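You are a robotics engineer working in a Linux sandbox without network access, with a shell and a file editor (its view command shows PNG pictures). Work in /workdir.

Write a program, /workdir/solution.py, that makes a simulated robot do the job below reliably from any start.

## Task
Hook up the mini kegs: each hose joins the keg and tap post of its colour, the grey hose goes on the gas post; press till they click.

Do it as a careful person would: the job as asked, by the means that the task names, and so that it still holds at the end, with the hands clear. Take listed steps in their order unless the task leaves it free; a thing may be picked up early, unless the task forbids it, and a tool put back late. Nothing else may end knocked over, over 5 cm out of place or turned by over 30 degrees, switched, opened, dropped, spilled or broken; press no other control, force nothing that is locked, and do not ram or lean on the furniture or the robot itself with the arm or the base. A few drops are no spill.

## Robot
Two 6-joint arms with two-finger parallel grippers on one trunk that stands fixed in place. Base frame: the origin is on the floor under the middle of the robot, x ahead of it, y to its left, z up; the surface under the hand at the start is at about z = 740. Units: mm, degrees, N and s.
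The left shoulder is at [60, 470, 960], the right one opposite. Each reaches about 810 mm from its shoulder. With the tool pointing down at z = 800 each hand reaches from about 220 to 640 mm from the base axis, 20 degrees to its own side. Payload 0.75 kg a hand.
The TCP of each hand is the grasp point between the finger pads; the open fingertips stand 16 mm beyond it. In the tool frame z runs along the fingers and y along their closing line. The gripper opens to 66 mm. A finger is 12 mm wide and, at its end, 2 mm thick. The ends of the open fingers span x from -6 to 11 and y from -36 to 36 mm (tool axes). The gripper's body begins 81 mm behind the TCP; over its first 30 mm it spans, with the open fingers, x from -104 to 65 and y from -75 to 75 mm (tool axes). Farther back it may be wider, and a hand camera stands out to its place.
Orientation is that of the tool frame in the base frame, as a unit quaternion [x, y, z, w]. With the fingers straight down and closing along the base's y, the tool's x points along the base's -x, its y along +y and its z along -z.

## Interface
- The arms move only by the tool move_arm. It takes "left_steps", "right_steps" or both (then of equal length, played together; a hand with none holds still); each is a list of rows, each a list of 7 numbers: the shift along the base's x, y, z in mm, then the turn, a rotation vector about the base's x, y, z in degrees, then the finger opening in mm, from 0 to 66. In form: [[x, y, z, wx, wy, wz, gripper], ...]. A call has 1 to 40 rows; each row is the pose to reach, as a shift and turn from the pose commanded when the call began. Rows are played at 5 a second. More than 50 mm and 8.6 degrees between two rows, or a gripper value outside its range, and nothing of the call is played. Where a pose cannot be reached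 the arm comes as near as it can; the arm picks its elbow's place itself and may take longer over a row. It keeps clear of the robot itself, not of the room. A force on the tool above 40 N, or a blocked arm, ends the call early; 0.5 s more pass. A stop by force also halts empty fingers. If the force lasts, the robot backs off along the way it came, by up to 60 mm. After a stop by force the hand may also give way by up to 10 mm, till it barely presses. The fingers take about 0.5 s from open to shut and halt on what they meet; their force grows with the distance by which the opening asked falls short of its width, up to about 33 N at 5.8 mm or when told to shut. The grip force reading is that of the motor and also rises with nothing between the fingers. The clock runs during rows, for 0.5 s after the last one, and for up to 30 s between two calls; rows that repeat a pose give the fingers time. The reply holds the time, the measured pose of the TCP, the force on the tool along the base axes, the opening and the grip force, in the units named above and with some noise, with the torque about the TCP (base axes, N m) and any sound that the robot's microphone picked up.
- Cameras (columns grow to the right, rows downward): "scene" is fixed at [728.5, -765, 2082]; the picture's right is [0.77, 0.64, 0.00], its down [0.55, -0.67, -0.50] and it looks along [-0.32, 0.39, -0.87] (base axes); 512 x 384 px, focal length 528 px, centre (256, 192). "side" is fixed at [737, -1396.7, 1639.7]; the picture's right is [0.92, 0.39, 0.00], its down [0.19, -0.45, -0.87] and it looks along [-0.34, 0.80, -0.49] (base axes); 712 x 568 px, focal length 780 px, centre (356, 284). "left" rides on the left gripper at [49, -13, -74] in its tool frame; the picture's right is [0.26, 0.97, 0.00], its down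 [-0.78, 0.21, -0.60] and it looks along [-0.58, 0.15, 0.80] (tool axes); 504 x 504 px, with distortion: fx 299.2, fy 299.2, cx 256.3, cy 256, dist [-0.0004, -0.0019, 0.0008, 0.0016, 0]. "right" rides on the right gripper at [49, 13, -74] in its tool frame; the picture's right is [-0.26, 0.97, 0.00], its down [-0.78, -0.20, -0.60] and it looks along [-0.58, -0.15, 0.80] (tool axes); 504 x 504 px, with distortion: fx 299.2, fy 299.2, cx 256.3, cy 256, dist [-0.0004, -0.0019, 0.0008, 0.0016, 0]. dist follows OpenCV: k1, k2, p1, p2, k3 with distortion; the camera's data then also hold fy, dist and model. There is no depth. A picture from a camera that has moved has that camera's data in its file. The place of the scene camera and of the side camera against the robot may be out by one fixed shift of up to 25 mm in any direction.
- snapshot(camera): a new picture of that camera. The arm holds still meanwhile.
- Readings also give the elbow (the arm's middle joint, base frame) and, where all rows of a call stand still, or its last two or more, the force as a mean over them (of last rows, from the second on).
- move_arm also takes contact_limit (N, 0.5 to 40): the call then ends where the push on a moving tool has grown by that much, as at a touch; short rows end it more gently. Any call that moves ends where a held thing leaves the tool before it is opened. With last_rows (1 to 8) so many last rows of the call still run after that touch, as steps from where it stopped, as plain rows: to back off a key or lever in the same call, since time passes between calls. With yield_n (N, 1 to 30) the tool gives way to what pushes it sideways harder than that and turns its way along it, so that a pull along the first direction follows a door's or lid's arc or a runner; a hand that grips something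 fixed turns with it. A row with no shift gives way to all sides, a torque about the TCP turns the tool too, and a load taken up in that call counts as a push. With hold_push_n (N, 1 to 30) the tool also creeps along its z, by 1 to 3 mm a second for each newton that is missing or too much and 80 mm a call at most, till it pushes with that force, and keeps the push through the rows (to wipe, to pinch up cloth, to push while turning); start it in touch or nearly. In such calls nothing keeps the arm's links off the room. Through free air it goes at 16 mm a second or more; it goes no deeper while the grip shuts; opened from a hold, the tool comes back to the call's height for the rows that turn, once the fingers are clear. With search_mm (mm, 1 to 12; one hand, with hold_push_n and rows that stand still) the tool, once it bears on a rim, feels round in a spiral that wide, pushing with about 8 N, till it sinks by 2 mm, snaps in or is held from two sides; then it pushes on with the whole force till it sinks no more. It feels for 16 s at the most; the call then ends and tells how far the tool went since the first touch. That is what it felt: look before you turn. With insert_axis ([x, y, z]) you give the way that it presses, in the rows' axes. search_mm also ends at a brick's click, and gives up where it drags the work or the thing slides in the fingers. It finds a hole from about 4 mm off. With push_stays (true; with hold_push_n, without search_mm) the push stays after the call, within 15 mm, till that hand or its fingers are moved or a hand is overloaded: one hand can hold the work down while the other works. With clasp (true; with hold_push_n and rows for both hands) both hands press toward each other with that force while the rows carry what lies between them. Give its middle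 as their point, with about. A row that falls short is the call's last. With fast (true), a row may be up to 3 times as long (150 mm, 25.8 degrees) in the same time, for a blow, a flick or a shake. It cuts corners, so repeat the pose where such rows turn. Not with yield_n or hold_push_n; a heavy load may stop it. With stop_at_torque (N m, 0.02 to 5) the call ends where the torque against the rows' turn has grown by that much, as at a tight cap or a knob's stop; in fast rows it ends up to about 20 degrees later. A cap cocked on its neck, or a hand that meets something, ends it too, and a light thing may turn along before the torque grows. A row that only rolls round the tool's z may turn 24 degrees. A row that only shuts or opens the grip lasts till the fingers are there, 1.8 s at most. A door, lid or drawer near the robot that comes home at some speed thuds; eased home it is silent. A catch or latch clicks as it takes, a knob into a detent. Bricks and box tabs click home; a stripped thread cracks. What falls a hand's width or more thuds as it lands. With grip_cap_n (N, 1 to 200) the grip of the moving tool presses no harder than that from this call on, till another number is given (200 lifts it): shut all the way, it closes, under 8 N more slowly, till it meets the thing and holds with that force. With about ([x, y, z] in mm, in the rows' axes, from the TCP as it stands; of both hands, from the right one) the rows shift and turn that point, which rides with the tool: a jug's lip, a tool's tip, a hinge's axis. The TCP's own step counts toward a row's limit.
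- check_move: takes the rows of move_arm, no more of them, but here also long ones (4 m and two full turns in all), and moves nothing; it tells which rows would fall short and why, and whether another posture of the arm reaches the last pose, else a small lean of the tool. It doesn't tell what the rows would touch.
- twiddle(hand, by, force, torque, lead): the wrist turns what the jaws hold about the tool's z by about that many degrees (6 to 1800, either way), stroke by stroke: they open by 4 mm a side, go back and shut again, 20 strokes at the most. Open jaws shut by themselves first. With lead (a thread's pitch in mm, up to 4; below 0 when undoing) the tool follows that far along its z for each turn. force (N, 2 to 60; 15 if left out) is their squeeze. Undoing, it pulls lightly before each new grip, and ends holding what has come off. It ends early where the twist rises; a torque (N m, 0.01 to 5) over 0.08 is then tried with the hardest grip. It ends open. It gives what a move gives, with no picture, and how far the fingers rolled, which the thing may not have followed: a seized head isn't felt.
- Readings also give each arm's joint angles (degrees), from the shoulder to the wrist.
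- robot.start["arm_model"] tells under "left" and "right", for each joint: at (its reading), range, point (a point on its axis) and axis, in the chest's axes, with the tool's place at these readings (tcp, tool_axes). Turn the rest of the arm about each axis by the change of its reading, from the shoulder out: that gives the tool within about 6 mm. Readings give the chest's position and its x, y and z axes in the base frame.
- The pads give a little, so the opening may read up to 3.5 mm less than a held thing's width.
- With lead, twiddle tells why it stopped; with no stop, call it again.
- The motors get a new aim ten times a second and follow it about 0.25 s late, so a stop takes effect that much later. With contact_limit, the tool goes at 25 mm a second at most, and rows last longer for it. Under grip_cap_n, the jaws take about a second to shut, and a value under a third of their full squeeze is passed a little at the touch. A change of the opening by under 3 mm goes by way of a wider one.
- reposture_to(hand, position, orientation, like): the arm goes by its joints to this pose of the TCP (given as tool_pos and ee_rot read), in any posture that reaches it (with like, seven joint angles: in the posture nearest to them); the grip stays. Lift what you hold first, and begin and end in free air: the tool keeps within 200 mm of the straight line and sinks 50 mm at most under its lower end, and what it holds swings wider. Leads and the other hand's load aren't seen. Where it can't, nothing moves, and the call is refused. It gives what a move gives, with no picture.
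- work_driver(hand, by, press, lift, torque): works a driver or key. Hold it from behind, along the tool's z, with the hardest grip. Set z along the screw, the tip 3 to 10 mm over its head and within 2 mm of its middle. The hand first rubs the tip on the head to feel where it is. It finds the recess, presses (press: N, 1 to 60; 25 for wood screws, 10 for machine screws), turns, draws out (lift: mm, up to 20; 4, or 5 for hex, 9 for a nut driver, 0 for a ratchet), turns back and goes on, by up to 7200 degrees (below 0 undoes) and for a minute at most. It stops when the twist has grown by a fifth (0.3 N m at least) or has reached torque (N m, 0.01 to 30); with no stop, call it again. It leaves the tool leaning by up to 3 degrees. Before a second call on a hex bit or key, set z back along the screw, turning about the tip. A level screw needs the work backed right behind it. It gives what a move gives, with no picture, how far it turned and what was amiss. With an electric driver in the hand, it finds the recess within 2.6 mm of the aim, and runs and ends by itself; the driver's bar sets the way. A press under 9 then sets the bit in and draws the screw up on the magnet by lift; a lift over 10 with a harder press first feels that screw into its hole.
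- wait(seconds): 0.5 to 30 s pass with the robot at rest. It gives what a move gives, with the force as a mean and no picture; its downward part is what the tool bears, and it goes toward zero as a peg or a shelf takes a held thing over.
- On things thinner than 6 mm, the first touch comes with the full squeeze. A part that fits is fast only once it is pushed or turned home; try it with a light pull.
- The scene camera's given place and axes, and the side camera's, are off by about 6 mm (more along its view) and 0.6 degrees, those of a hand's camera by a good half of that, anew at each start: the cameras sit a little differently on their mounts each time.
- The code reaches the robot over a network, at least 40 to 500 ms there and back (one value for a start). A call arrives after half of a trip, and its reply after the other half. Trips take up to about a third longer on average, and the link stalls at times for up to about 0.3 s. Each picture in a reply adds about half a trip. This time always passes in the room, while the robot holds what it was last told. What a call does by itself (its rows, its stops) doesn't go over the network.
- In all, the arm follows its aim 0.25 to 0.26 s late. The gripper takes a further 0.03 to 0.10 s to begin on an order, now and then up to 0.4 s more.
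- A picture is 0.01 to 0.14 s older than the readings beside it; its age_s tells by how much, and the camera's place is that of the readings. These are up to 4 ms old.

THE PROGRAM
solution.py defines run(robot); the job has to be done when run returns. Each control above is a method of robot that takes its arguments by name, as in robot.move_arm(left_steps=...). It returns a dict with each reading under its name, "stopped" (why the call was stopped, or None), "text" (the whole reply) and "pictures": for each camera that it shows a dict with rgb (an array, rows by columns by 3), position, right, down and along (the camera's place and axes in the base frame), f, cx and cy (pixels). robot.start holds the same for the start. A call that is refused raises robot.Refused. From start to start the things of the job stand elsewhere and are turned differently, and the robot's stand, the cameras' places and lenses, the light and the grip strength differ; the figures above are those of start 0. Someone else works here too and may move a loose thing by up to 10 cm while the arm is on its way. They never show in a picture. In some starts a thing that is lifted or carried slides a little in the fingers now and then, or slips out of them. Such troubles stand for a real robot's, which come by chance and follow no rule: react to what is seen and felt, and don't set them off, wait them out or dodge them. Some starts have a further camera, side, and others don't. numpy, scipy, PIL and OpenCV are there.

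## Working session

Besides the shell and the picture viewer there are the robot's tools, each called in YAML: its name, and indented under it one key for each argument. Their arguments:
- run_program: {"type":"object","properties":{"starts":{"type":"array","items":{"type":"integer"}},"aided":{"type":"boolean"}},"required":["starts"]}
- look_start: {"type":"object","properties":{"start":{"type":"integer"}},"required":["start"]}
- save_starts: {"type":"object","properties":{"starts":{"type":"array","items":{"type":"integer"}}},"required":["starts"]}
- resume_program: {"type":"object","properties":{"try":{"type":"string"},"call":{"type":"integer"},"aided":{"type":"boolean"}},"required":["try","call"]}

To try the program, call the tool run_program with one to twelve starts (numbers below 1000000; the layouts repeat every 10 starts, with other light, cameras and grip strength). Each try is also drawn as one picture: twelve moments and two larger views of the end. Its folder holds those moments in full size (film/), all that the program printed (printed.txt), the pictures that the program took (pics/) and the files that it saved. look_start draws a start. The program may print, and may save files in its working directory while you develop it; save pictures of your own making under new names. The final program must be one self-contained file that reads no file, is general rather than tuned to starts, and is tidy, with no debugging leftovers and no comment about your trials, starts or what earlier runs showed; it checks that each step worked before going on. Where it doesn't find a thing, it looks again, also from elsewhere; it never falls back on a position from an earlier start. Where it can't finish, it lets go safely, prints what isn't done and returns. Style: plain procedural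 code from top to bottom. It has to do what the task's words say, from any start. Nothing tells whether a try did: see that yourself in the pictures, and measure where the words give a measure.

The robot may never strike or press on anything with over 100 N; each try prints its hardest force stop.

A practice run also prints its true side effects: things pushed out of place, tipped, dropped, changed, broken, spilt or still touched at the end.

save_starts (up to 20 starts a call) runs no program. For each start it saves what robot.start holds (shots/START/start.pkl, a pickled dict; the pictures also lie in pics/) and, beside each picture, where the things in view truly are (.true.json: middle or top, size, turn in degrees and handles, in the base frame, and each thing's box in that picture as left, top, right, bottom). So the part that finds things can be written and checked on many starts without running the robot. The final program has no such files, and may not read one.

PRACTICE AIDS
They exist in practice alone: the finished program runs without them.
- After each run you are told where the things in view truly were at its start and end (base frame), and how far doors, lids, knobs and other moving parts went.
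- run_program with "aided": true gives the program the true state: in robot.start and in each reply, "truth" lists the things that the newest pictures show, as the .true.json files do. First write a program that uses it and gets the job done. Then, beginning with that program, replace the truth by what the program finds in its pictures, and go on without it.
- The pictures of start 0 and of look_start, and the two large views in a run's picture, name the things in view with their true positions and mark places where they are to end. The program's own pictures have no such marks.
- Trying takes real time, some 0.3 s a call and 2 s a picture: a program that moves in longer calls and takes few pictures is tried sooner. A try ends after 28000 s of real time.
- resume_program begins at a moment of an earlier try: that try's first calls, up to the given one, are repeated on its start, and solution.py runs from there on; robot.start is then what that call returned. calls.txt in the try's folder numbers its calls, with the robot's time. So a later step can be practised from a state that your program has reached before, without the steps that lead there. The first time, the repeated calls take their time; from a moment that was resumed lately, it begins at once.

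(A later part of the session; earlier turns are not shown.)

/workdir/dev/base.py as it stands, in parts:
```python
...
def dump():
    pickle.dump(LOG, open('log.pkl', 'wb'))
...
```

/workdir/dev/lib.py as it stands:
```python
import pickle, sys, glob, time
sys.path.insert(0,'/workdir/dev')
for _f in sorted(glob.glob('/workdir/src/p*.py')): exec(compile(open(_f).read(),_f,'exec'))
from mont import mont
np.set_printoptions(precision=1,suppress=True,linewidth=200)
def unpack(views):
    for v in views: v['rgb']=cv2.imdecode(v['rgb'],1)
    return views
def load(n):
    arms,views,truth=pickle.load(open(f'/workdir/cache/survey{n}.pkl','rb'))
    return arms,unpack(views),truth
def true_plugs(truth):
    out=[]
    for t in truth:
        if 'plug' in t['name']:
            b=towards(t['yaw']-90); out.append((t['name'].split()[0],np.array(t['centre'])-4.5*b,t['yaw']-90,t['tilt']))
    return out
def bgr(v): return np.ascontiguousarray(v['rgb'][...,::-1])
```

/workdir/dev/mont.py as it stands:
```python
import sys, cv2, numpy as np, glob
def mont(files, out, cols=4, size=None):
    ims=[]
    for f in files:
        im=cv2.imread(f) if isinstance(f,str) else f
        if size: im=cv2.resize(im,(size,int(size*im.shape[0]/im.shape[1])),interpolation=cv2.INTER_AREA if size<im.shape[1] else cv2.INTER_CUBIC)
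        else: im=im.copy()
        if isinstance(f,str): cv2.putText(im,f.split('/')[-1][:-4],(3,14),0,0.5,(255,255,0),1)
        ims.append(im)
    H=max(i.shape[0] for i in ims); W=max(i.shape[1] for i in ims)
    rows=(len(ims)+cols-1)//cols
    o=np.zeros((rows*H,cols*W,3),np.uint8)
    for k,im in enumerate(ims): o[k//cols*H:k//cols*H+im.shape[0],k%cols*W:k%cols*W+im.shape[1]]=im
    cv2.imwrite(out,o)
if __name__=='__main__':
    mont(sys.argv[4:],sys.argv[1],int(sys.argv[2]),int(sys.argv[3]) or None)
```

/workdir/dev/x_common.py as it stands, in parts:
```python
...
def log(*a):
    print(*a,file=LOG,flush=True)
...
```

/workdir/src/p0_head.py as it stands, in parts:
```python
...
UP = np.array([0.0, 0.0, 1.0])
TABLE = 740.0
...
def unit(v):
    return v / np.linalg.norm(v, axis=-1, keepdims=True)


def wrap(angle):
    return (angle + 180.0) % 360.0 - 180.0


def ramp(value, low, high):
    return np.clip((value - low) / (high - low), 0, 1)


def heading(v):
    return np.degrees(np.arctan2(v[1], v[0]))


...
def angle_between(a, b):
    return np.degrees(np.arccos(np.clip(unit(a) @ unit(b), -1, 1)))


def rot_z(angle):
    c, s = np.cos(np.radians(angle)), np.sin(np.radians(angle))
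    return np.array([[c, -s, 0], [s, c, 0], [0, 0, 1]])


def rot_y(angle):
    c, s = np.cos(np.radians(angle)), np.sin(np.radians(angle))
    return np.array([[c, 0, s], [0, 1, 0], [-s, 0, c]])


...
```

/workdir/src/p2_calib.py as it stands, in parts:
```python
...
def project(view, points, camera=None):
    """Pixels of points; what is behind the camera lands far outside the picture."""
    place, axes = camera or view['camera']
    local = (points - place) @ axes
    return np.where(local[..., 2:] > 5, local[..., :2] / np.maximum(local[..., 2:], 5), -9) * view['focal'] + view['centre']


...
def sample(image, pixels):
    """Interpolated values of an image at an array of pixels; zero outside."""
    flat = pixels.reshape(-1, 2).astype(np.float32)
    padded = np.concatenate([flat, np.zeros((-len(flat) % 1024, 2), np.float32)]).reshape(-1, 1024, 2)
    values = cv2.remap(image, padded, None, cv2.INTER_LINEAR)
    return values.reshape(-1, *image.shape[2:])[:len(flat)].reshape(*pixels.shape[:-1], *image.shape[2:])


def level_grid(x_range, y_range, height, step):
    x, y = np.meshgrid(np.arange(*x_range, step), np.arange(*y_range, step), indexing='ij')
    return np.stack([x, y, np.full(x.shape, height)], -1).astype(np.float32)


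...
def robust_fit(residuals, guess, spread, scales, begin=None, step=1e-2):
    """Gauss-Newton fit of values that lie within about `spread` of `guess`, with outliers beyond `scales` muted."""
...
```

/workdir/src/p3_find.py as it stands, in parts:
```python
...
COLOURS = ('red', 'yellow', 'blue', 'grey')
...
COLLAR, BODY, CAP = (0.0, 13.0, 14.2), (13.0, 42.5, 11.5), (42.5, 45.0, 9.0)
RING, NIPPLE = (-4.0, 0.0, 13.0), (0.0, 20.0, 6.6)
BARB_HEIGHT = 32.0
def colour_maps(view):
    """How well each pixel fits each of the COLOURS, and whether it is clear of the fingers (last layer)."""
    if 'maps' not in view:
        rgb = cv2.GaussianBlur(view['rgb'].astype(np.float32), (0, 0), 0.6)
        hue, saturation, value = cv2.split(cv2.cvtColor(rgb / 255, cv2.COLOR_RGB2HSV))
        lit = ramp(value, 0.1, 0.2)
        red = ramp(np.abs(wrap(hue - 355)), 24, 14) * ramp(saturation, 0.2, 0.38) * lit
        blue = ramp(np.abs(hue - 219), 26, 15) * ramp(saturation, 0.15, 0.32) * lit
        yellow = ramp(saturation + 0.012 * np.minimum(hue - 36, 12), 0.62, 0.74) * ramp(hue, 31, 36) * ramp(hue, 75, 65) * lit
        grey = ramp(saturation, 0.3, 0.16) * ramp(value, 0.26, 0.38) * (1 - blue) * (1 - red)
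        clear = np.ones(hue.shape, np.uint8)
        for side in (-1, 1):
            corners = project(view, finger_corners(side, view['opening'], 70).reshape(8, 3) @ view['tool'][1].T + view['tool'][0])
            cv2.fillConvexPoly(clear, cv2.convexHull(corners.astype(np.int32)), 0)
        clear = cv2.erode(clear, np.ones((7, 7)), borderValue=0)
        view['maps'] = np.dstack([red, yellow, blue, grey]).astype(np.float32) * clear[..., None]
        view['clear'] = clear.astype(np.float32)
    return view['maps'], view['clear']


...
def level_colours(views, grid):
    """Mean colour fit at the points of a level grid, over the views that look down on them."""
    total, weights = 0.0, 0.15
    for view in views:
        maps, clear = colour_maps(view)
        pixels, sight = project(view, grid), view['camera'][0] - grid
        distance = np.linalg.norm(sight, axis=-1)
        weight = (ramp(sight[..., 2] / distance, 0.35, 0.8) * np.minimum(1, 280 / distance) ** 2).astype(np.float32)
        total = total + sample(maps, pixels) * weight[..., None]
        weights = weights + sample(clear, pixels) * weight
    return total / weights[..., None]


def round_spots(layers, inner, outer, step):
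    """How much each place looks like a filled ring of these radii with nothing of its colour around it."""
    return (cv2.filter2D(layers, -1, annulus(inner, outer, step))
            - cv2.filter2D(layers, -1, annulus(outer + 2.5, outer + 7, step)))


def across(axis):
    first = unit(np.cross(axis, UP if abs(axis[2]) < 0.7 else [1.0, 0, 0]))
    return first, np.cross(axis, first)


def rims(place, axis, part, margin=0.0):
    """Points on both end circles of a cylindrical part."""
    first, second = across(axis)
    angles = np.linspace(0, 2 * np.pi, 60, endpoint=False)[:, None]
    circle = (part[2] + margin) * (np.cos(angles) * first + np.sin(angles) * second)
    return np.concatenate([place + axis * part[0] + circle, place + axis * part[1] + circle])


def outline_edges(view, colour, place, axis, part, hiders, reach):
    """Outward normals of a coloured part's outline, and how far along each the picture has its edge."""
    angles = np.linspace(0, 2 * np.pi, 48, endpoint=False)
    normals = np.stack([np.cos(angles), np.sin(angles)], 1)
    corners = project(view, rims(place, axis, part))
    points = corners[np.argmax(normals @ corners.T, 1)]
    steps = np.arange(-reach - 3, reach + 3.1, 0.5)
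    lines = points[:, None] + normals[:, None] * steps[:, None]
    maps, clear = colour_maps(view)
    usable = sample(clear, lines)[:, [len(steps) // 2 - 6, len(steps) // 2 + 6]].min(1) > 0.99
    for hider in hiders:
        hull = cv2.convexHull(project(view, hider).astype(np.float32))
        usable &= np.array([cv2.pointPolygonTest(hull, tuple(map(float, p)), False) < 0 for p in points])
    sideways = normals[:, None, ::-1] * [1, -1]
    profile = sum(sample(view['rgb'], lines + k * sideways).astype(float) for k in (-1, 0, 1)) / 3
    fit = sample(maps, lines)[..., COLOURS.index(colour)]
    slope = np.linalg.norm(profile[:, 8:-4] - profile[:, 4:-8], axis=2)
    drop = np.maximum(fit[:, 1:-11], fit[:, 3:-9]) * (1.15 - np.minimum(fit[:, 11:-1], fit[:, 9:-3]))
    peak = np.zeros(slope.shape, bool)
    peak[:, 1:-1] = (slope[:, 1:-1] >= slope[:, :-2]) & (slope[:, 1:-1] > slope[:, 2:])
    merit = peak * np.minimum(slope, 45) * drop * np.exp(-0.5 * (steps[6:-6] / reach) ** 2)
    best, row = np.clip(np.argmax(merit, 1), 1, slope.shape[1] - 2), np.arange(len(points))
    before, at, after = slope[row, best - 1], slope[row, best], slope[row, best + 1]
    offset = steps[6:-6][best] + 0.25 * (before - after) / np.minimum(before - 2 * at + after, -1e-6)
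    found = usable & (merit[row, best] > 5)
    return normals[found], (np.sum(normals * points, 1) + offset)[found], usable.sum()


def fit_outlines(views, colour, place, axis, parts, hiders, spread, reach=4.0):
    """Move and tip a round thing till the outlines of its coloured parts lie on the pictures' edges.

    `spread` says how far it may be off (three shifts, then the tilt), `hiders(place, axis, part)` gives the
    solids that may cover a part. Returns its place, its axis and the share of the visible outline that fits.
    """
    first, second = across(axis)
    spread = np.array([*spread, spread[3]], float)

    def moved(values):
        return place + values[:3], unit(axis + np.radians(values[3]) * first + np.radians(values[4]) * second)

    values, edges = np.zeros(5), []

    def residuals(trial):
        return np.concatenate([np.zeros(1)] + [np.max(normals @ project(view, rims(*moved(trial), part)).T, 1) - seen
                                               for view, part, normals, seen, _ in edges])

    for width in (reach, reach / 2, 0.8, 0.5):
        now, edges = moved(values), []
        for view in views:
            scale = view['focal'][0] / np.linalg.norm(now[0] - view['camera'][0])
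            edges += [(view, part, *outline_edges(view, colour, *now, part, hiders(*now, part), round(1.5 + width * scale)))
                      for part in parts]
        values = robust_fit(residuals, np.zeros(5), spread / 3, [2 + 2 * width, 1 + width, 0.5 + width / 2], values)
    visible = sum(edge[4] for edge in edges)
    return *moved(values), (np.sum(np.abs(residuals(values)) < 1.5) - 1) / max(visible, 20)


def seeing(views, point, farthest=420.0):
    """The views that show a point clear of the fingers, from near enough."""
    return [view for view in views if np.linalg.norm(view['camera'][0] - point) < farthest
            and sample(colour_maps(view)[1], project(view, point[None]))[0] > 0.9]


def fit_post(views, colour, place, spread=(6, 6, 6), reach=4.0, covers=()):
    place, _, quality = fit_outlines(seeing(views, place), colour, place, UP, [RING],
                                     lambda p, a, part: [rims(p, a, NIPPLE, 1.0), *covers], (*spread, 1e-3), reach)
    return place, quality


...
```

View /workdir/v/a.png

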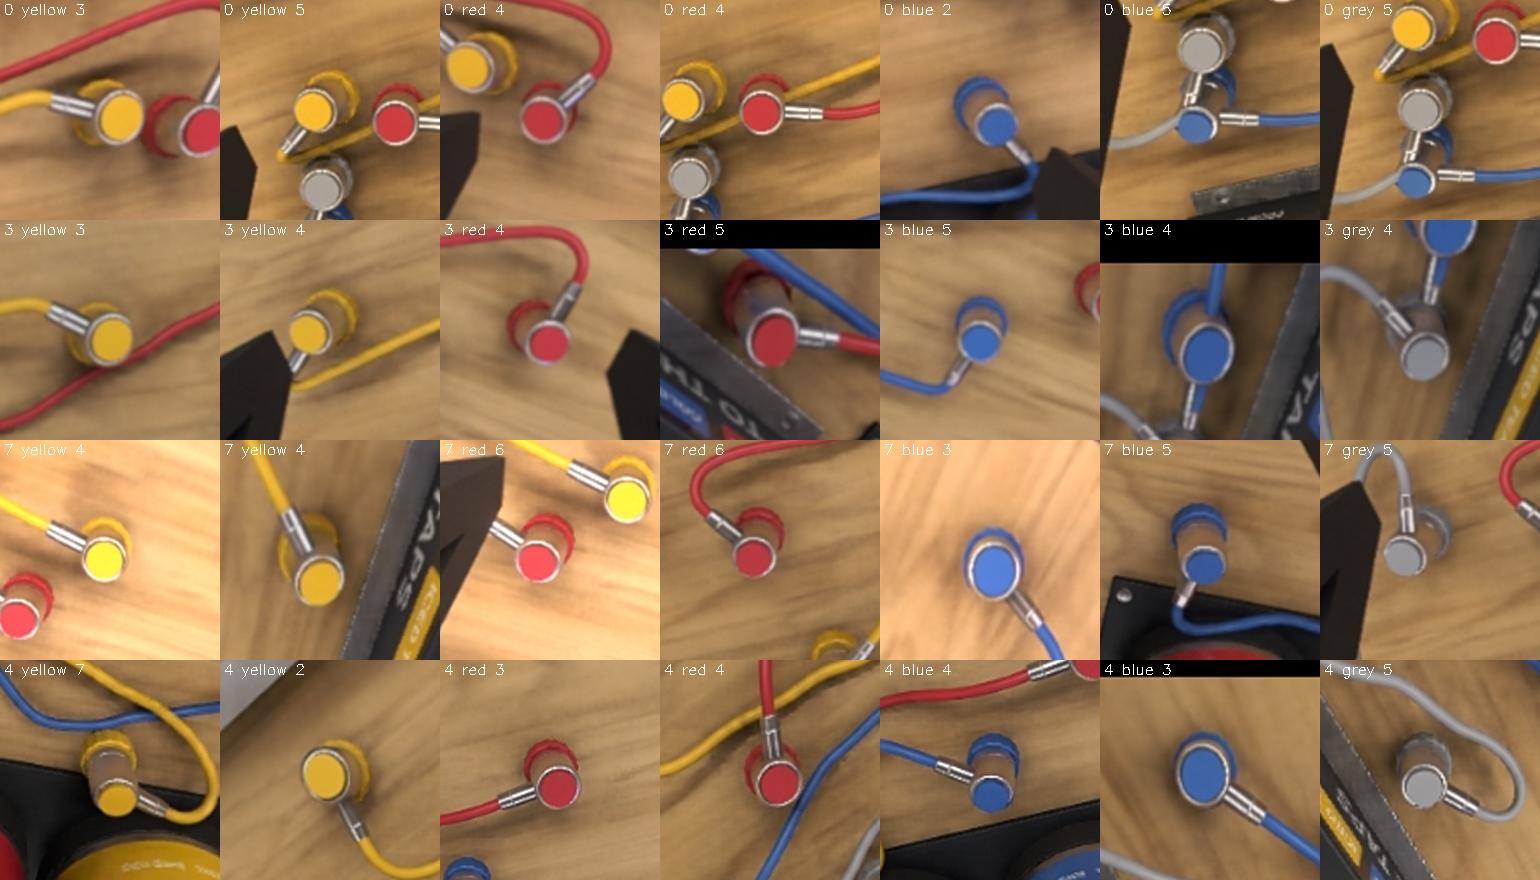

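View /workdir/v/l.png

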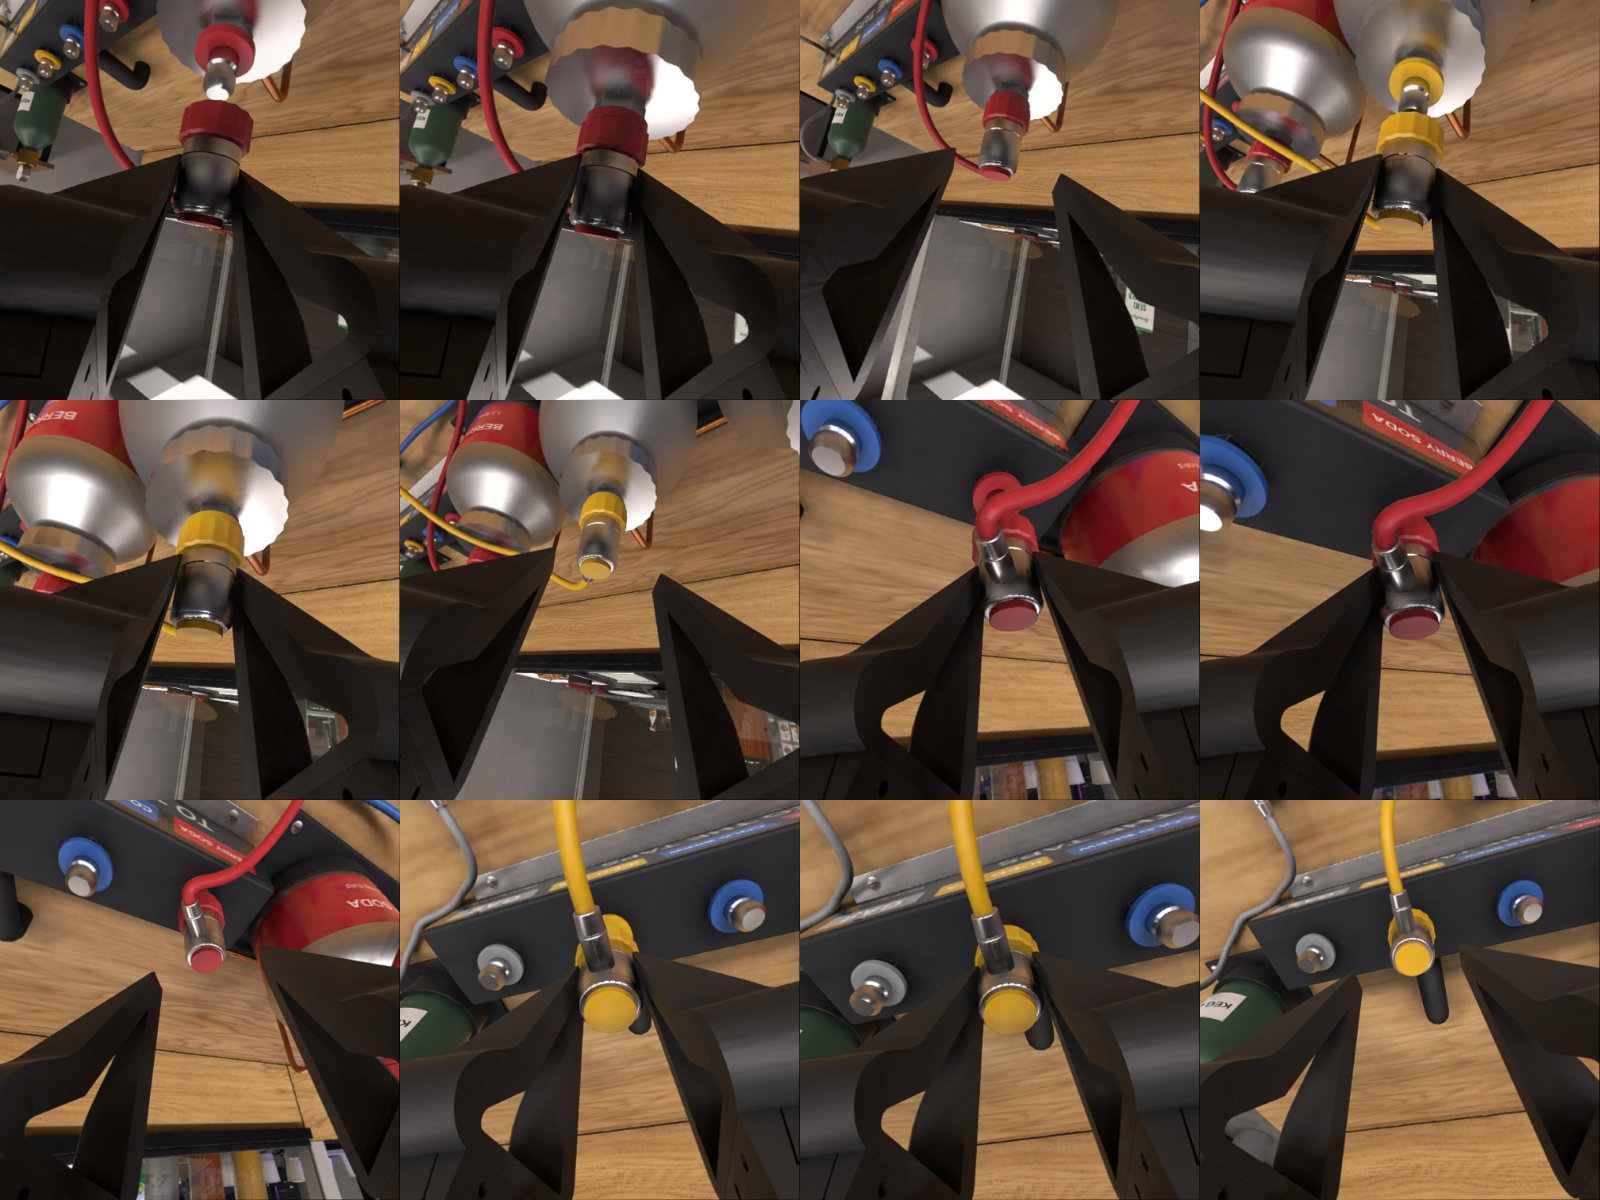

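```bash
cd /workdir; python - <<'E'
import re
s=open('src/p3_find.py').read()
old=s[s.index('def fit_outlines('):s.index('def seeing(')]
new='''def fit_outlines(views, colour, place, axis, parts, hiders, spread, reach=4.0):
    """Move and tip a round thing till the outlines of its coloured parts lie on the pictures' edges.

    `spread` says how far it may be off (three shifts, two tilts), `hiders(view, place, axis, part)` gives the
    solids that may cover a part. Returns its place, its axis and the share of the visible outline that fits.
    """
    first, second = across(axis)
    values, edges = np.zeros(5), []

    def moved(trial):
        return place + trial[:3], unit(axis + np.radians(trial[3]) * first + np.radians(trial[4]) * second)

    def residuals(trial):
        corners = {part: rims(*moved(trial), part) for part in parts}
        return np.concatenate([np.zeros(1)] + [np.max(normals @ project(view, corners[part]).T, 1) - seen
                                               for view, part, normals, seen, _ in edges])

    for width in (reach, reach / 2, 0.8, 0.5):
        now, edges = moved(values), []
        for view in views:
            pixels = round(1.5 + width * view['focal'][0] / np.linalg.norm(now[0] - view['camera'][0]))
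            edges += [(view, part, *outline_edges(view, colour, *now, part, hiders(view, *now, part), pixels))
                      for part in parts]
        values = robust_fit(residuals, np.zeros(5), np.array(spread) / 3, [2 + 2 * width, 1 + width, 0.5 + width / 2], values)
    visible = sum(edge[4] for edge in edges)
    return *moved(values), (np.sum(np.abs(residuals(values)) < 1.5) - 1) / max(visible, 20)


'''
s=s.replace(old,new)
s=s.replace("lambda p, a, part: [rims(p, a, NIPPLE, 1.0), *covers], (*spread, 1e-3), reach)","lambda view, p, a, part: [rims(p, a, NIPPLE, 1.0), *covers], (*spread, 1e-3, 1e-3), reach)")
s=s.replace('''def across(axis):
    first = unit(np.cross(axis, UP if abs(axis[2]) < 0.7 else [1.0, 0, 0]))
    return first, np.cross(axis, first)
''','''def across(axis):
    x, y, z = axis
    first = unit(np.array([y, -x, 0] if abs(z) < 0.7 else [0, z, -y]))
    return first, np.array([[0, -z, y], [z, 0, -x], [-y, x, 0]]) @ first
''')
open('src/p3_find.py','w').write(s)
E
cat > src/p4_plugs.py <<'E'

def part_pattern(part):
    """Where a coloured part of a plug, and the rim around it, show when seen from 0, 10 ... 180 degrees off its axis."""
    u, v = np.meshgrid(*[np.linspace(-1.6, 1.6, 65) * part[2]] * 2, indexing='ij')
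    middle, patterns = (part[0] + part[1]) / 2, []
    for angle in np.radians(np.arange(0, 181, 10)):
        label = np.zeros(u.shape)
        for foot, top, radius in (COLLAR, BODY, CAP)[::1 if angle < np.pi / 2 else -1]:
            bulge = np.sqrt(np.maximum(radius ** 2 - v ** 2, 0)) * abs(np.cos(angle))
            label[(np.abs(v) < radius) & (u > (foot - middle) * np.sin(angle) - bulge)
                  & (u < (top - middle) * np.sin(angle) + bulge)] = radius
        own = (label == part[2]).astype(np.float32)
        rim = cv2.dilate(own, cv2.getStructuringElement(cv2.MORPH_ELLIPSE, (17, 17))) * np.isin(label, (0, BODY[2]))
        patterns.append([cv2.resize(layer, (13, 13), interpolation=cv2.INTER_AREA).ravel() for layer in (own, rim)])
    return np.stack([u[2::5, 2::5].ravel(), v[2::5, 2::5].ravel()], 1).astype(np.float32), np.array(patterns)


PATTERNS = {part: part_pattern(part) for part in (COLLAR, CAP)}


def plug_scores(views, colour, places, axes):
    """How well plugs of a colour at these places and with these axes explain the pictures, up to 1."""
    total, weights = 0.0, 0.0
    for part, (spots, patterns) in PATTERNS.items():
        middles = places + axes * (part[0] + part[1]) / 2
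        for view in views:
            sight = view['camera'][0] - middles
            distance = np.linalg.norm(sight, axis=1, keepdims=True)
            sideways = unit(np.cross(sight, axes) + 1e-6)
            steps = np.stack([np.cross(sideways, sight / distance), sideways], 1)
            centre = project(view, middles)[:, None].astype(np.float32)
            pixels = centre + spots @ (project(view, middles[:, None] + steps).astype(np.float32) - centre)
            maps, clear = colour_maps(view)
            angle = np.degrees(np.arccos(np.clip(np.sum(sight / distance * axes, 1), -1, 1)))
            pattern = patterns[np.rint(angle / 10).astype(int)]
            fit = np.einsum('nkp,np->nk', pattern, sample(maps[COLOURS.index(colour)], pixels))
            seen = np.einsum('nkp,np->nk', pattern, sample(clear, pixels))
            weight = np.sqrt(seen[:, 0]) * part[2] * np.minimum(1.5, 280 / distance[:, 0])
            total = total + weight * (fit[:, 0] / (seen[:, 0] + 0.5) - fit[:, 1] / (seen[:, 1] + 0.5))
            weights = weights + weight
    return total / (weights + 15)


def hunt(score, places, axes, shift, tip):
    """The best of these plug poses, improved by random steps that begin with the size of `shift` and `tip`."""
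    dice = np.random.default_rng(0)
    for size in (1.0, 0.7, 0.45, 0.25):
        best = np.argsort(-score(places, axes))[np.arange(96) % 6]
        steps = dice.normal(size=(2, 96, 3)) * size * (np.arange(96) >= 6)[:, None]
        middles = places[best] + 22 * axes[best] + steps[0] * shift
        axes = unit(axes[best] + steps[1] * np.radians(tip))
        places = middles - 22 * axes
    scores = score(places, axes)
    return places[np.argmax(scores)], axes[np.argmax(scores)], scores.max()


def plug_hiders(view, place, axis, part):
    faces_cap = (view['camera'][0] - place - axis * part[1]) @ axis > 0
    return [rims(place, axis, BODY, 0.7)] if faces_cap == (part is COLLAR) else []


def fit_plug(views, colour, place, axis, spread, reach=3.0):
    return fit_outlines(views, colour, place, axis, [CAP, COLLAR], plug_hiders, spread, reach)


def underside(places, axes):
    """The height of the lowest point of plugs."""
    lean = np.linalg.norm(axes[..., :2], axis=-1)
    return places[..., 2] + np.minimum(-COLLAR[2] * lean, BODY[1] * axes[..., 2] - BODY[2] * lean)


def find_barb(views, colour, place, axis, near=None):
    """The direction of a plug's barb, a bright stem from which the hose begins, and how sure it is."""
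    first, second = across(axis)
    angles = np.radians(np.arange(0, 360, 4.0))[:, None]
    ways = np.cos(angles) * first + np.sin(angles) * second
    stems = place + axis * BARB_HEIGHT + ways[:, None] * np.array([17, 21, 25, 29, 32, 38, 40, 42])[:, None]
    total, weights = 0.0, 0.2
    for view in views:
        sight = view['camera'][0] - stems[:, :1]
        sideways = unit(np.cross(sight, ways[:, None]))
        pixels = project(view, stems[:, :, None] + sideways[:, None] * np.array([-7, -3, -1.5, 0, 1.5, 3, 7])[:, None])
        maps, clear = colour_maps(view)
        fit = sample(maps[COLOURS.index(colour)], pixels)
        hose = fit[:, 5:, 2:5].mean((1, 2)) - fit[:, 5:, [0, 6]].min(2).mean(1)
        light = np.log(sample(view['rgb'], pixels)[:, :5].astype(float).mean(1) + 10)
        stem = np.linalg.norm(light[:, 1:6] - light[:, [0, 6]].mean(1, keepdims=True), axis=2).mean(1)
        weight = sample(clear, pixels)[..., 3].min(1) * np.minimum(2, 280 / np.linalg.norm(sight[:, 0], axis=1)) ** 2
        total = total + weight[:, None] * np.stack([hose, np.minimum(stem, 0.5) * 2], 1)
        weights = weights + weight[:, None]
    hose, stem = np.maximum(total / weights, 0).T
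    scores = (hose + 0.1) * (stem + 0.1) * (stems[:, 4, 2] > TABLE - 2)
    scores = scores if near is None else scores * (0.4 + 0.6 * ramp(ways @ near, 0.7, 0.9))
    best = np.argmax(scores)
    return unit((np.maximum(scores - 0.7 * scores[best], 1e-9) * (ways @ ways[best] > 0.9)) @ ways), scores[best]


def plug_near(views, colour, spot):
    """The plug that fits best near a patch of its colour, which may be its cap or its collar."""
    views = sorted(seeing(views, spot, 480), key=lambda view: np.linalg.norm(view['camera'][0] - spot))[:4]
    if not views:
        return None
    axes = np.array([UP] + [rot_z(azimuth) @ rot_y(tilt) @ UP for tilt in (20, 45, 70, 92) for azimuth in range(0, 360, 20)])
    axes = np.concatenate([axes, axes])
    places = spot - axes * np.repeat([44, 6.5], len(axes) // 2)[:, None]
    places[:, 2] += np.maximum(TABLE - underside(places, axes), -6 if spot[2] > TABLE + 50 else -100)

    def score(places, axes):
        return plug_scores(views, colour, places, axes) - 0.03 * np.maximum(TABLE - 2 - underside(places, axes), 0)

    place, axis, likeness = hunt(score, places, axes, 4.0, 10.0)
    if likeness < 0.25:
        return None
    place, axis, quality = fit_plug(views, colour, place, axis, (5, 5, 5, 12, 12))
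    barb, sure = find_barb(views, colour, place, axis)
    return dict(colour=colour, place=place, axis=axis, barb=barb, views=views, likeness=likeness, quality=quality, sure=sure)


def find_plugs(views, wanted, blocked):
    """Loose plugs, at most so many of each colour as `wanted` says; `blocked(points)` tells where none can be."""
    grids = np.array([level_grid((200, 640), (-640, 640), TABLE + height, 2.5) for height in (16, 44)])
    layers = [level_colours(views, grid) for grid in grids]
    spots = np.array([round_spots(layer, -5, 9, 2.5) for layer in layers]) * ~blocked(grids)[..., None]
    plugs = []
    for colour, count in wanted.items():
        left, found = spots[..., COLOURS.index(colour)], []
        for _ in range(count + 4):
            best = np.unravel_index(np.argmax(left), left.shape)
            if left[best] < 0.1 or sum(plug['merit'] > 0.45 for plug in found) >= count:
                break
            plug = plug_near(views, colour, grids[best].astype(float))
            left[np.linalg.norm(grids - grids[best], axis=-1) < 20] = 0
            if plug and not blocked(middle(plug)):
                plug['merit'] = plug['likeness'] * plug['quality']
                rivals = [other for other in found if np.linalg.norm(middle(other) - middle(plug)) < 32]
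                if all(plug['merit'] > other['merit'] for other in rivals):
                    found = [other for other in found if all(other is not rival for rival in rivals)] + [plug]
                if plug['merit'] > 0.45:
                    left[np.linalg.norm(grids - middle(plug), axis=-1) < 36] = 0
        plugs += sorted([plug for plug in found if plug['merit'] > 0.0], key=lambda plug: -plug['merit'])[:count+2]
    return plugs


def middle(plug):
    return plug['place'] + 22 * plug['axis']
E
python - <<'E'
s=open('/workdir/src/p3_find.py').read()
s=s.replace('''"""How well each pixel fits each of the COLOURS, and whether it is clear of the fingers (last layer)."""''','''"""How well each pixel fits each of the COLOURS, and whether it is clear of the fingers."""''')
s=s.replace("view['maps'] = np.dstack([red, yellow, blue, grey]).astype(np.float32) * clear[..., None]","view['maps'] = np.array([red, yellow, blue, grey], np.float32) * clear")
s=s.replace("total = total + sample(maps, pixels) * weight[..., None]","total = total + sample(cv2.merge(list(maps)), pixels) * weight[..., None]")
s=s.replace("fit = sample(maps, lines)[..., COLOURS.index(colour)]","fit = sample(maps[COLOURS.index(colour)], lines)")
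open('/workdir/src/p3_find.py','w').write(s)
E
cat > dev/t10.py <<'E'
exec(open('/workdir/dev/lib.py').read())
res=pickle.load(open('/workdir/cache/found.pkl','rb'))
for n in map(int,sys.argv[1:]):
    arms,views,truth=load(n); posts=res[n][1]; row=np.mean([p[0] for p in posts.values()])
    for v in views: colour_maps(v)
    t=time.time()
    f=find_plugs(views,dict(red=2,yellow=2,blue=2,grey=1),lambda p:(p[...,0]>row-45))
    tp=true_plugs(truth); print('start',n,round(time.time()-t,1))
    for p in f:
        m=middle(p); d=min([(np.linalg.norm(m-x[1]),x) for x in tp if x[0]==p['colour']],key=lambda z:z[0])
        s='  %-6s %.2f %.2f sure %.2f'%(p['colour'],p['likeness'],p['quality'],p['sure'])
        if d[0]<15: print(s,m-d[1][1],'z%.1f'%(underside(p['place'],p['axis'])-740),'tilt %.0f/%d'%(angle_between(p['axis'],UP),d[1][3]),'barb %.0f'%wrap(heading(p['barb'])-d[1][2]))
        else: print(s,'FALSE',m,'%.0f'%angle_between(p['axis'],UP))
E
python dev/t10.py 0 1 2 3 4 5 6 7 8 9
```

```text
start 0 2.9
  red    0.54 0.88 sure 0.94 [ 2.4 -0.7 -0.9] z-1.0 tilt 0/0 barb 1
  red    0.53 0.85 sure 1.06 [-3.4 -2.6 -1.6] z-1.3 tilt 3/2 barb -1
  red    0.26 0.20 sure 0.26 FALSE [421.4 -51.1 768.3] 92
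  red    0.31 0.10 sure 0.03 FALSE [288.9 -87.2 755.1] 91
  yellow 0.57 0.87 sure 1.06 [ 1.4 -1.3  1. ] z1.5 tilt 2/3 barb 1
  yellow 0.57 0.84 sure 0.46 [-4.4 -1.4 -0.9] z-0.2 tilt 1/2 barb 3
  blue   0.62 0.89 sure 0.76 [ 1.  -1.7 -0.3] z-0.3 tilt 0/0 barb -2
  blue   0.52 0.78 sure 0.81 [-4.4 -2.3 -1.2] z-1.0 tilt 8/8 barb -1
  blue   0.34 0.11 sure 0.45 FALSE [409.4 162.8 757.4] 106
  grey   0.36 0.76 sure 0.68 [-4.2 -2.4 -2.5] z-1.0 tilt 12/12 barb -6
  grey   0.25 0.10 sure 0.10 FALSE [284.6 201.3 756.5] 93
  grey   0.27 0.10 sure 0.15 FALSE [292.9 244.1 761.5] 95
start 1 2.2
  red    0.60 0.93 sure 0.94 [-7.4  1.3 -1.2] z-1.4 tilt 1/0 barb -0
  red    0.57 0.91 sure 1.05 [-9.   1.6  0.2] z0.1 tilt 0/0 barb 1
  yellow 0.66 0.92 sure 0.64 [-8.3  1.9 -0.4] z-0.5 tilt 0/0 barb 1
  yellow 0.67 0.91 sure 0.99 [-6.   1.5 -0.2] z-0.4 tilt 1/0 barb 1
  blue   0.63 0.92 sure 0.31 [-8.5  2.  -0.7] z-0.7 tilt 0/0 barb -5
  blue   0.59 0.87 sure 0.86 [-6.3  1.8  0. ] z-0.2 tilt 1/0 barb -7
  grey   0.69 0.85 sure 0.01 FALSE [196.5  24.7 773.8] 69
  grey   0.47 0.93 sure 0.78 [-5.5  1.3 -1.3] z-1.4 tilt 1/0 barb -1
start 2 1.8
  red    0.63 0.94 sure 1.04 [-4.6  0.7 -1.7] z-1.9 tilt 1/0 barb 1
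  red    0.50 0.91 sure 0.78 [-4.5  1.1  1.6] z1.5 tilt 1/0 barb 0
  yellow 0.67 0.92 sure 0.67 [-3.7 -0.6 -0.6] z-0.6 tilt 0/0 barb 5
  yellow 0.59 0.83 sure 0.61 [-4.7  1.3 -0.5] z-0.6 tilt 0/0 barb 3
  blue   0.58 0.86 sure 0.79 [-3.6  1.  -0.8] z-0.9 tilt 0/0 barb -1
  blue   0.56 0.86 sure 1.04 [-2.8  0.1  0.2] z0.0 tilt 1/0 barb -1
  grey   0.52 0.79 sure 0.96 [-4.5  0.9  2.4] z1.3 tilt 5/0 barb -1
  grey   0.40 0.33 sure 0.87 FALSE [201.4 151.3 768.4] 46
  grey   0.35 0.14 sure 0.02 FALSE [300.5 493.8 756.5] 95
start 3 2.7
  red    0.64 0.95 sure 0.80 [ 4.  -4.4 -0.3] z-0.4 tilt 0/0 barb 3
  red    0.53 0.85 sure 1.04 [-1.5 -5.2 -1.3] z-1.1 tilt 3/3 barb -1
  yellow 0.61 0.89 sure 0.93 [ 2.4 -4.6  0.4] z1.1 tilt 1/0 barb 2
  yellow 0.52 0.82 sure 0.47 [-5.1 -2.4  0.4] z0.1 tilt 1/0 barb 5
  yellow 0.33 0.37 sure 0.02 FALSE [321.9 -29.7 756.4] 86
  yellow 0.31 0.30 sure 0.02 FALSE [ 295.5 -208.5  751.4] 95
  blue   0.62 0.91 sure 0.53 [ 2.3 -4.5 -1.6] z-0.7 tilt 0/0 barb -5
  blue   0.57 0.84 sure 0.91 [-3.2 -4.8 -0.3] z-0.4 tilt 0/0 barb -180
  grey   0.35 0.78 sure 1.04 [-3.7 -5.3 -0.2] z-0.4 tilt 1/0 barb -0
  grey   0.26 0.13 sure 0.10 FALSE [314.2 156.9 751.3] 97
  grey   0.33 0.10 sure 0.03 FALSE [236.6 147.4 759.9] 93
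start 4 1.8
  red    0.63 0.97 sure 0.92 [ 3.7 -0.  -1.4] z-1.5 tilt 0/0 barb -1
  red    0.65 0.92 sure 1.02 [ 3.2  1.1 -0.6] z-0.7 tilt 0/0 barb 1
  yellow 0.68 0.94 sure 1.07 [2.1 0.5 1.2] z1.0 tilt 1/0 barb 1
  yellow 0.67 0.91 sure 0.74 [ 2.2 -0.1 -1.4] z-1.4 tilt 0/0 barb 1
  blue   0.63 0.86 sure 1.02 [ 2.9  0.6 -0.4] z-0.4 tilt 0/0 barb 0
  blue   0.57 0.85 sure 0.99 [ 2.7 -0.5 -1.5] z-0.7 tilt 1/0 barb -1
  grey   0.40 0.78 sure 0.97 [ 3.6  0.  -0.2] z-0.8 tilt 2/0 barb 2
  grey   0.31 0.62 sure 0.90 FALSE [208.6 -53.8 774. ] 51
  grey   0.42 0.24 sure 0.01 FALSE [200.8  -7.5 761.9] 109
start 5 1.7
  red    0.66 0.98 sure 0.44 [-3.8  1.4 -0.9] z-1.1 tilt 1/0 barb -5
  red    0.62 0.95 sure 0.70 [-1.3 -0.9 -0.8] z-0.9 tilt 1/0 barb -6
  yellow 0.63 0.85 sure 1.03 [-1.6 -0.3  1.3] z1.0 tilt 1/0 barb -0
  yellow 0.57 0.90 sure 0.81 [-4.   2.2  0.2] z-0.0 tilt 1/0 barb -2
  blue   0.63 0.92 sure 0.89 [-2.3 -0.3 -0.3] z-0.4 tilt 0/0 barb -1
  blue   0.63 0.89 sure 1.03 [-4.1  0.6 -1.7] z-1.8 tilt 0/0 barb -2
  grey   0.51 0.87 sure 0.76 [-5.1  1.4 -0.4] z-0.7 tilt 1/0 barb -1
start 6 1.9
  red    0.67 0.96 sure 0.33 [-5.8  6.4 -0.3] z-0.3 tilt 0/0 barb -3
  red    0.67 0.93 sure 0.42 [ 3.8  6.6 -0.7] z-0.8 tilt 0/0 barb -8
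  yellow 0.64 0.90 sure 0.85 [5.1 6.  0.6] z0.5 tilt 1/0 barb -6
  yellow 0.63 0.86 sure 0.61 [-3.8  4.5  0.1] z-0.1 tilt 1/0 barb 7
  blue   0.61 0.87 sure 1.00 [ 4.6  7.1 -1. ] z-0.2 tilt 1/0 barb 3
  blue   0.57 0.83 sure 0.41 [-3.5  6.  -0.5] z-0.6 tilt 0/0 barb 9
  grey   0.42 0.77 sure 0.69 [4.5 5.8 0.2] z0.6 tilt 2/3 barb -168
start 7 1.8
  red    0.65 0.96 sure 0.98 [-6.  -6.  -0.8] z-0.9 tilt 0/0 barb -3
  red    0.58 0.92 sure 0.76 [ 1.1 -3.8 -1. ] z-0.0 tilt 0/0 barb 0
  yellow 0.62 0.85 sure 0.99 [-5.9 -7.2  0.4] z0.0 tilt 2/0 barb -0
  yellow 0.60 0.86 sure 1.00 [ 1.3 -3.2  0.1] z-0.1 tilt 1/0 barb -0
  blue   0.64 0.90 sure 1.07 [-2.5 -5.9  0.7] z0.6 tilt 0/0 barb 1
  blue   0.57 0.89 sure 0.72 [ 4.2 -5.  -0.9] z-1.1 tilt 1/0 barb -2
  grey   0.45 0.89 sure 0.83 [-7.  -4.8 -0.2] z-0.3 tilt 1/0 barb 1
  grey   0.37 0.57 sure 0.34 FALSE [205.7 -55.1 773.9] 47
  grey   0.49 0.27 sure 0.01 FALSE [198.1  36.1 756.2] 85
start 8 2.4
  red    0.54 0.90 sure 0.11 [ 6.8  2.2 -0.4] z-0.6 tilt 5/5 barb -2
  red    0.49 0.82 sure 0.80 [ 7.5  2.5 -0.9] z-1.3 tilt 2/0 barb -142
  red    0.31 0.32 sure 0.11 FALSE [ 383.4 -102.1  761.3] 75
  red    0.32 0.20 sure 0.10 FALSE [ 377.  -140.8  763.7] 72
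  yellow 0.67 0.92 sure 1.03 [7.  1.9 0.2] z0.0 tilt 1/0 barb 0
  yellow 0.64 0.89 sure 1.01 [ 7.9  2.7 -0.8] z-0.9 tilt 0/0 barb 0
  blue   0.64 0.91 sure 1.00 [ 7.8  3.6 -0.8] z-0.0 tilt 1/0 barb -0
  blue   0.62 0.87 sure 0.92 [ 7.1  2.8 -0.8] z-0.0 tilt 1/0 barb 0
  grey   0.47 0.79 sure 0.82 [8.9 3.7 1.2] z0.2 tilt 4/0 barb -1
  grey   0.48 0.58 sure 0.05 FALSE [ 195.5 -195.6  758.1] 88
  grey   0.44 0.39 sure 0.07 FALSE [216.  186.7 763.1] 110
start 9 2.4
  red    0.62 0.93 sure 0.88 [-2.2 -0.4  0. ] z-0.2 tilt 1/0 barb -3
  red    0.59 0.94 sure 0.78 [-2.7 -1.  -0.7] z-0.8 tilt 0/0 barb -3
  yellow 0.63 0.83 sure 0.92 [-3.1 -0.8 -0.1] z-0.1 tilt 0/0 barb 2
  yellow 0.62 0.84 sure 0.98 [-2.5 -0.1 -0.6] z-0.7 tilt 1/0 barb -1
  blue   0.65 0.90 sure 1.01 [-2.1 -1.4 -0.4] z-0.5 tilt 0/0 barb -1
  blue   0.61 0.87 sure 1.00 [-3.2 -1.9  0.2] z0.0 tilt 1/0 barb -2
  grey   0.34 0.68 sure 0.90 [-5.  -2.3  1.5] z1.0 tilt 2/0 barb -1
  grey   0.38 0.41 sure 0.80 FALSE [196.1 -20.8 756.7] 90
```

```bash
cd /workdir; cat >> dev/lib.py <<'E'
def crop(v,p,half=60,size=220):
    px=project(v,p); s=v['focal'][0]/np.linalg.norm(v['camera'][0]-p)*half; k=size/2/s
    M=np.array([[k,0,size/2-px[0]*k],[0,k,size/2-px[1]*k]])
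    return cv2.warpAffine(bgr(v),M,(size,size),flags=cv2.INTER_CUBIC),lambda P:(project(v,P)*k+M[:,2])
def draw_plug(im,f,pl,col=(0,255,0)):
    for part in (COLLAR,CAP):
        cv2.polylines(im,[cv2.convexHull((f(rims(pl['place'],pl['axis'],part))*8).astype(np.int32))],True,col,1,cv2.LINE_AA,3)
    if pl.get('barb') is not None:
        b=pl['place']+32*pl['axis']; cv2.polylines(im,[(f(np.array([b+12*pl['barb'],b+35*pl['barb']]))*8).astype(np.int32)],False,(255,0,255),1,cv2.LINE_AA,3)
E
cat > dev/t11.py <<'E'
exec(open('/workdir/dev/lib.py').read())
ims=[]
for n,c,f in ((3,'blue',min),(6,'grey',min),(8,'red',min),(8,'red',max)):
    arms,views,truth=load(n)
    t=f([x for x in true_plugs(truth) if x[0]==c],key=lambda x:x[1][1])
    pl=plug_near(views,c,t[1]+22*UP)
    for k in range(4):
        v=pl['views'][min(k,len(pl['views'])-1)]; im,fn=crop(v,middle(pl),60,260); draw_plug(im,fn,pl); ims.append(im)
mont(ims,'v/a.png',4)
E
python dev/t11.py
```

```text
(no output)
```

View /workdir/v/a.png

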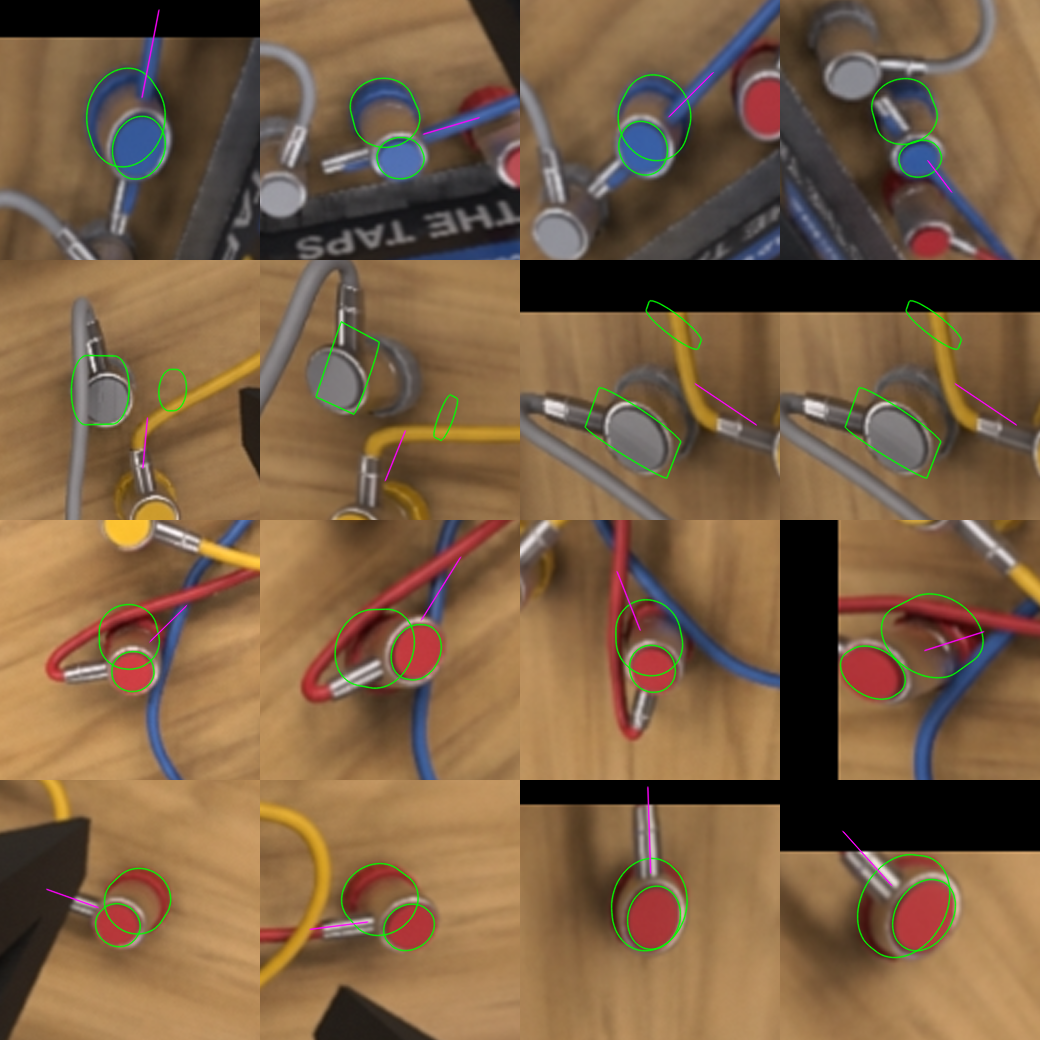

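```bash
cd /workdir; cat > dev/t12.py <<'E'
exec(open('/workdir/dev/lib.py').read())
res=pickle.load(open('/workdir/cache/found.pkl','rb'))
D=[]
for n in range(10):
    arms,views,truth=load(n)
    for c,p,az,t in true_plugs(truth):
        _,_,place,axis,q=min([x for x in res[n][0] if x[0]==c],key=lambda x:np.linalg.norm(x[2]+22*x[3]-p))
        first, second = across(axis)
        angles = np.radians(np.arange(0, 360, 4.0))[:, None]
        ways = np.cos(angles) * first + np.sin(angles) * second
        stems = place + axis * BARB_HEIGHT + ways[:, None] * np.array([17, 21, 25, 29, 32, 38, 40, 42])[:, None]
        rec=[]
        for view in sorted(seeing(views,p,480),key=lambda v:np.linalg.norm(v['camera'][0]-p))[:4]:
            sight = view['camera'][0] - stems[:, :1]
            sideways = unit(np.cross(sight, ways[:, None]))
            pixels = project(view, stems[:, :, None] + sideways[:, None] * np.array([-7,-3.6,-2.4,-1.2,0,1.2,2.4,3.6,7])[:, None])
            maps, clear = colour_maps(view)
            rec.append((sample(maps[COLOURS.index(c)], pixels),sample(view['rgb'], pixels).astype(float),sample(clear, pixels),np.linalg.norm(sight[:, 0], axis=1),sample(maps[:3].max(0), pixels)))
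        D.append((n,c,np.abs(wrap(heading(ways.T)-az)),rec))
pickle.dump(D,open('cache/barbs.pkl','wb'))
E
python dev/t12.py; cat > dev/t13.py <<'E'
import pickle,numpy as np
D=pickle.load(open('/workdir/cache/barbs.pkl','rb'))
def feats(fit,rgb,clear,d,anyc):
    hose=fit[:,5:7,3:6].mean((1,2))
    L=np.log(rgb[:,:5]+10); l=L.mean(1)
    diff=np.minimum(np.linalg.norm(l[:,2:7]-l[:,[0,8]].mean(1,keepdims=True),axis=2).mean(1),.5)*2
    b=L.min(-1).mean(1)
    white=np.clip(b[:,2:7].max(1)-b[:,[0,8]].max(1),0,.8)/.8
    g=L.mean(-1).mean(1)
    rough=np.clip(np.abs(g[:,2:7]*2-g[:,1:6]-g[:,3:8]).mean(1),0,.25)/.25
    sat=(1-rgb[:,:5].min(-1)/(rgb[:,:5].max(-1)+1))[:,:,2:7].mean((1,2))
    col=anyc[:,:5,3:6].mean((1,2))
    span=np.clip(g[:,1:8].max(1)-g[:,1:8].min(1),0,.8)/.8
    return np.stack([hose,diff,white,rough,sat,col,span],1)
X=[]
for n,c,off,rec in D:
    T=0;W=0.2
    for r in rec:
        w=r[2][...,4].min(1)*np.minimum(2,280/r[3])**2
        T=T+w[:,None]*feats(*r); W=W+w[:,None]
    X.append(T/W)
def ev(name,f):
    m=[];e=[]
    for x,(n,c,off,_) in zip(X,D):
        s=f(*x.T); m.append((round(s[off>30].max()/s[off<10].max(),2),n,c)); e.append(off[s.argmax()])
    m.sort(reverse=True); print(name,[(float(a),b,c) for a,b,c in m[:6]],'err90 %.0f'%np.percentile(e,90))
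ev('old',lambda h,d,w,r,s,c,p:(h+.1)*(d+.1))
ev('white',lambda h,d,w,r,s,c,p:w+.01)
ev('rough',lambda h,d,w,r,s,c,p:r+.01)
ev('span',lambda h,d,w,r,s,c,p:p+.01)
ev('r*w',lambda h,d,w,r,s,c,p:(r+.05)*(w+.05))
ev('r*w*h',lambda h,d,w,r,s,c,p:(r+.05)*(w+.05)*(h+.5))
ev('r*w*h*c',lambda h,d,w,r,s,c,p:(r+.05)*(w+.05)*(h+.5)*(1.1-c))
ev('r*h*c',lambda h,d,w,r,s,c,p:(r+.02)*(h+.5)*(1.1-c))
ev('r*d*h*c',lambda h,d,w,r,s,c,p:(r+.02)*d*(h+.4)*(1.1-c))
ev('r*(w+d)*h*c',lambda h,d,w,r,s,c,p:(r+.02)*(w+d)*(h+.4)*(1.1-c))
E
python dev/t13.py
```

```text
old [(9.6, 3, 'blue'), (1.32, 8, 'red'), (0.93, 6, 'grey'), (0.74, 8, 'red'), (0.71, 3, 'grey'), (0.68, 1, 'blue')] err90 6
white [(0.95, 3, 'grey'), (0.82, 6, 'grey'), (0.65, 0, 'blue'), (0.38, 2, 'yellow'), (0.34, 6, 'red'), (0.34, 0, 'yellow')] err90 4
rough [(1.02, 3, 'grey'), (0.96, 7, 'red'), (0.69, 4, 'yellow'), (0.55, 0, 'blue'), (0.54, 0, 'red'), (0.44, 6, 'red')] err90 4
span [(1.4, 7, 'red'), (1.01, 3, 'grey'), (0.79, 0, 'blue'), (0.73, 2, 'yellow'), (0.71, 8, 'blue'), (0.7, 4, 'yellow')] err90 7
r*w [(0.92, 3, 'grey'), (0.38, 0, 'blue'), (0.33, 6, 'grey'), (0.17, 6, 'red'), (0.11, 0, 'yellow'), (0.1, 0, 'red')] err90 4
r*w*h [(0.62, 3, 'grey'), (0.35, 6, 'grey'), (0.24, 3, 'blue'), (0.15, 0, 'blue'), (0.12, 6, 'red'), (0.06, 0, 'yellow')] err90 3
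r*w*h*c [(0.58, 3, 'grey'), (0.34, 6, 'grey'), (0.17, 0, 'blue'), (0.05, 6, 'red'), (0.05, 3, 'blue'), (0.04, 9, 'grey')] err90 4
r*h*c [(0.61, 3, 'grey'), (0.46, 6, 'grey'), (0.41, 7, 'red'), (0.24, 0, 'blue'), (0.23, 4, 'yellow'), (0.21, 9, 'grey')] err90 4
r*d*h*c [(0.6, 3, 'grey'), (0.34, 7, 'red'), (0.28, 6, 'grey'), (0.19, 3, 'blue'), (0.17, 0, 'blue'), (0.16, 4, 'yellow')] err90 4
r*(w+d)*h*c [(0.58, 3, 'grey'), (0.29, 6, 'grey'), (0.18, 7, 'red'), (0.15, 0, 'blue'), (0.12, 3, 'blue'), (0.08, 4, 'yellow')] err90 4
```

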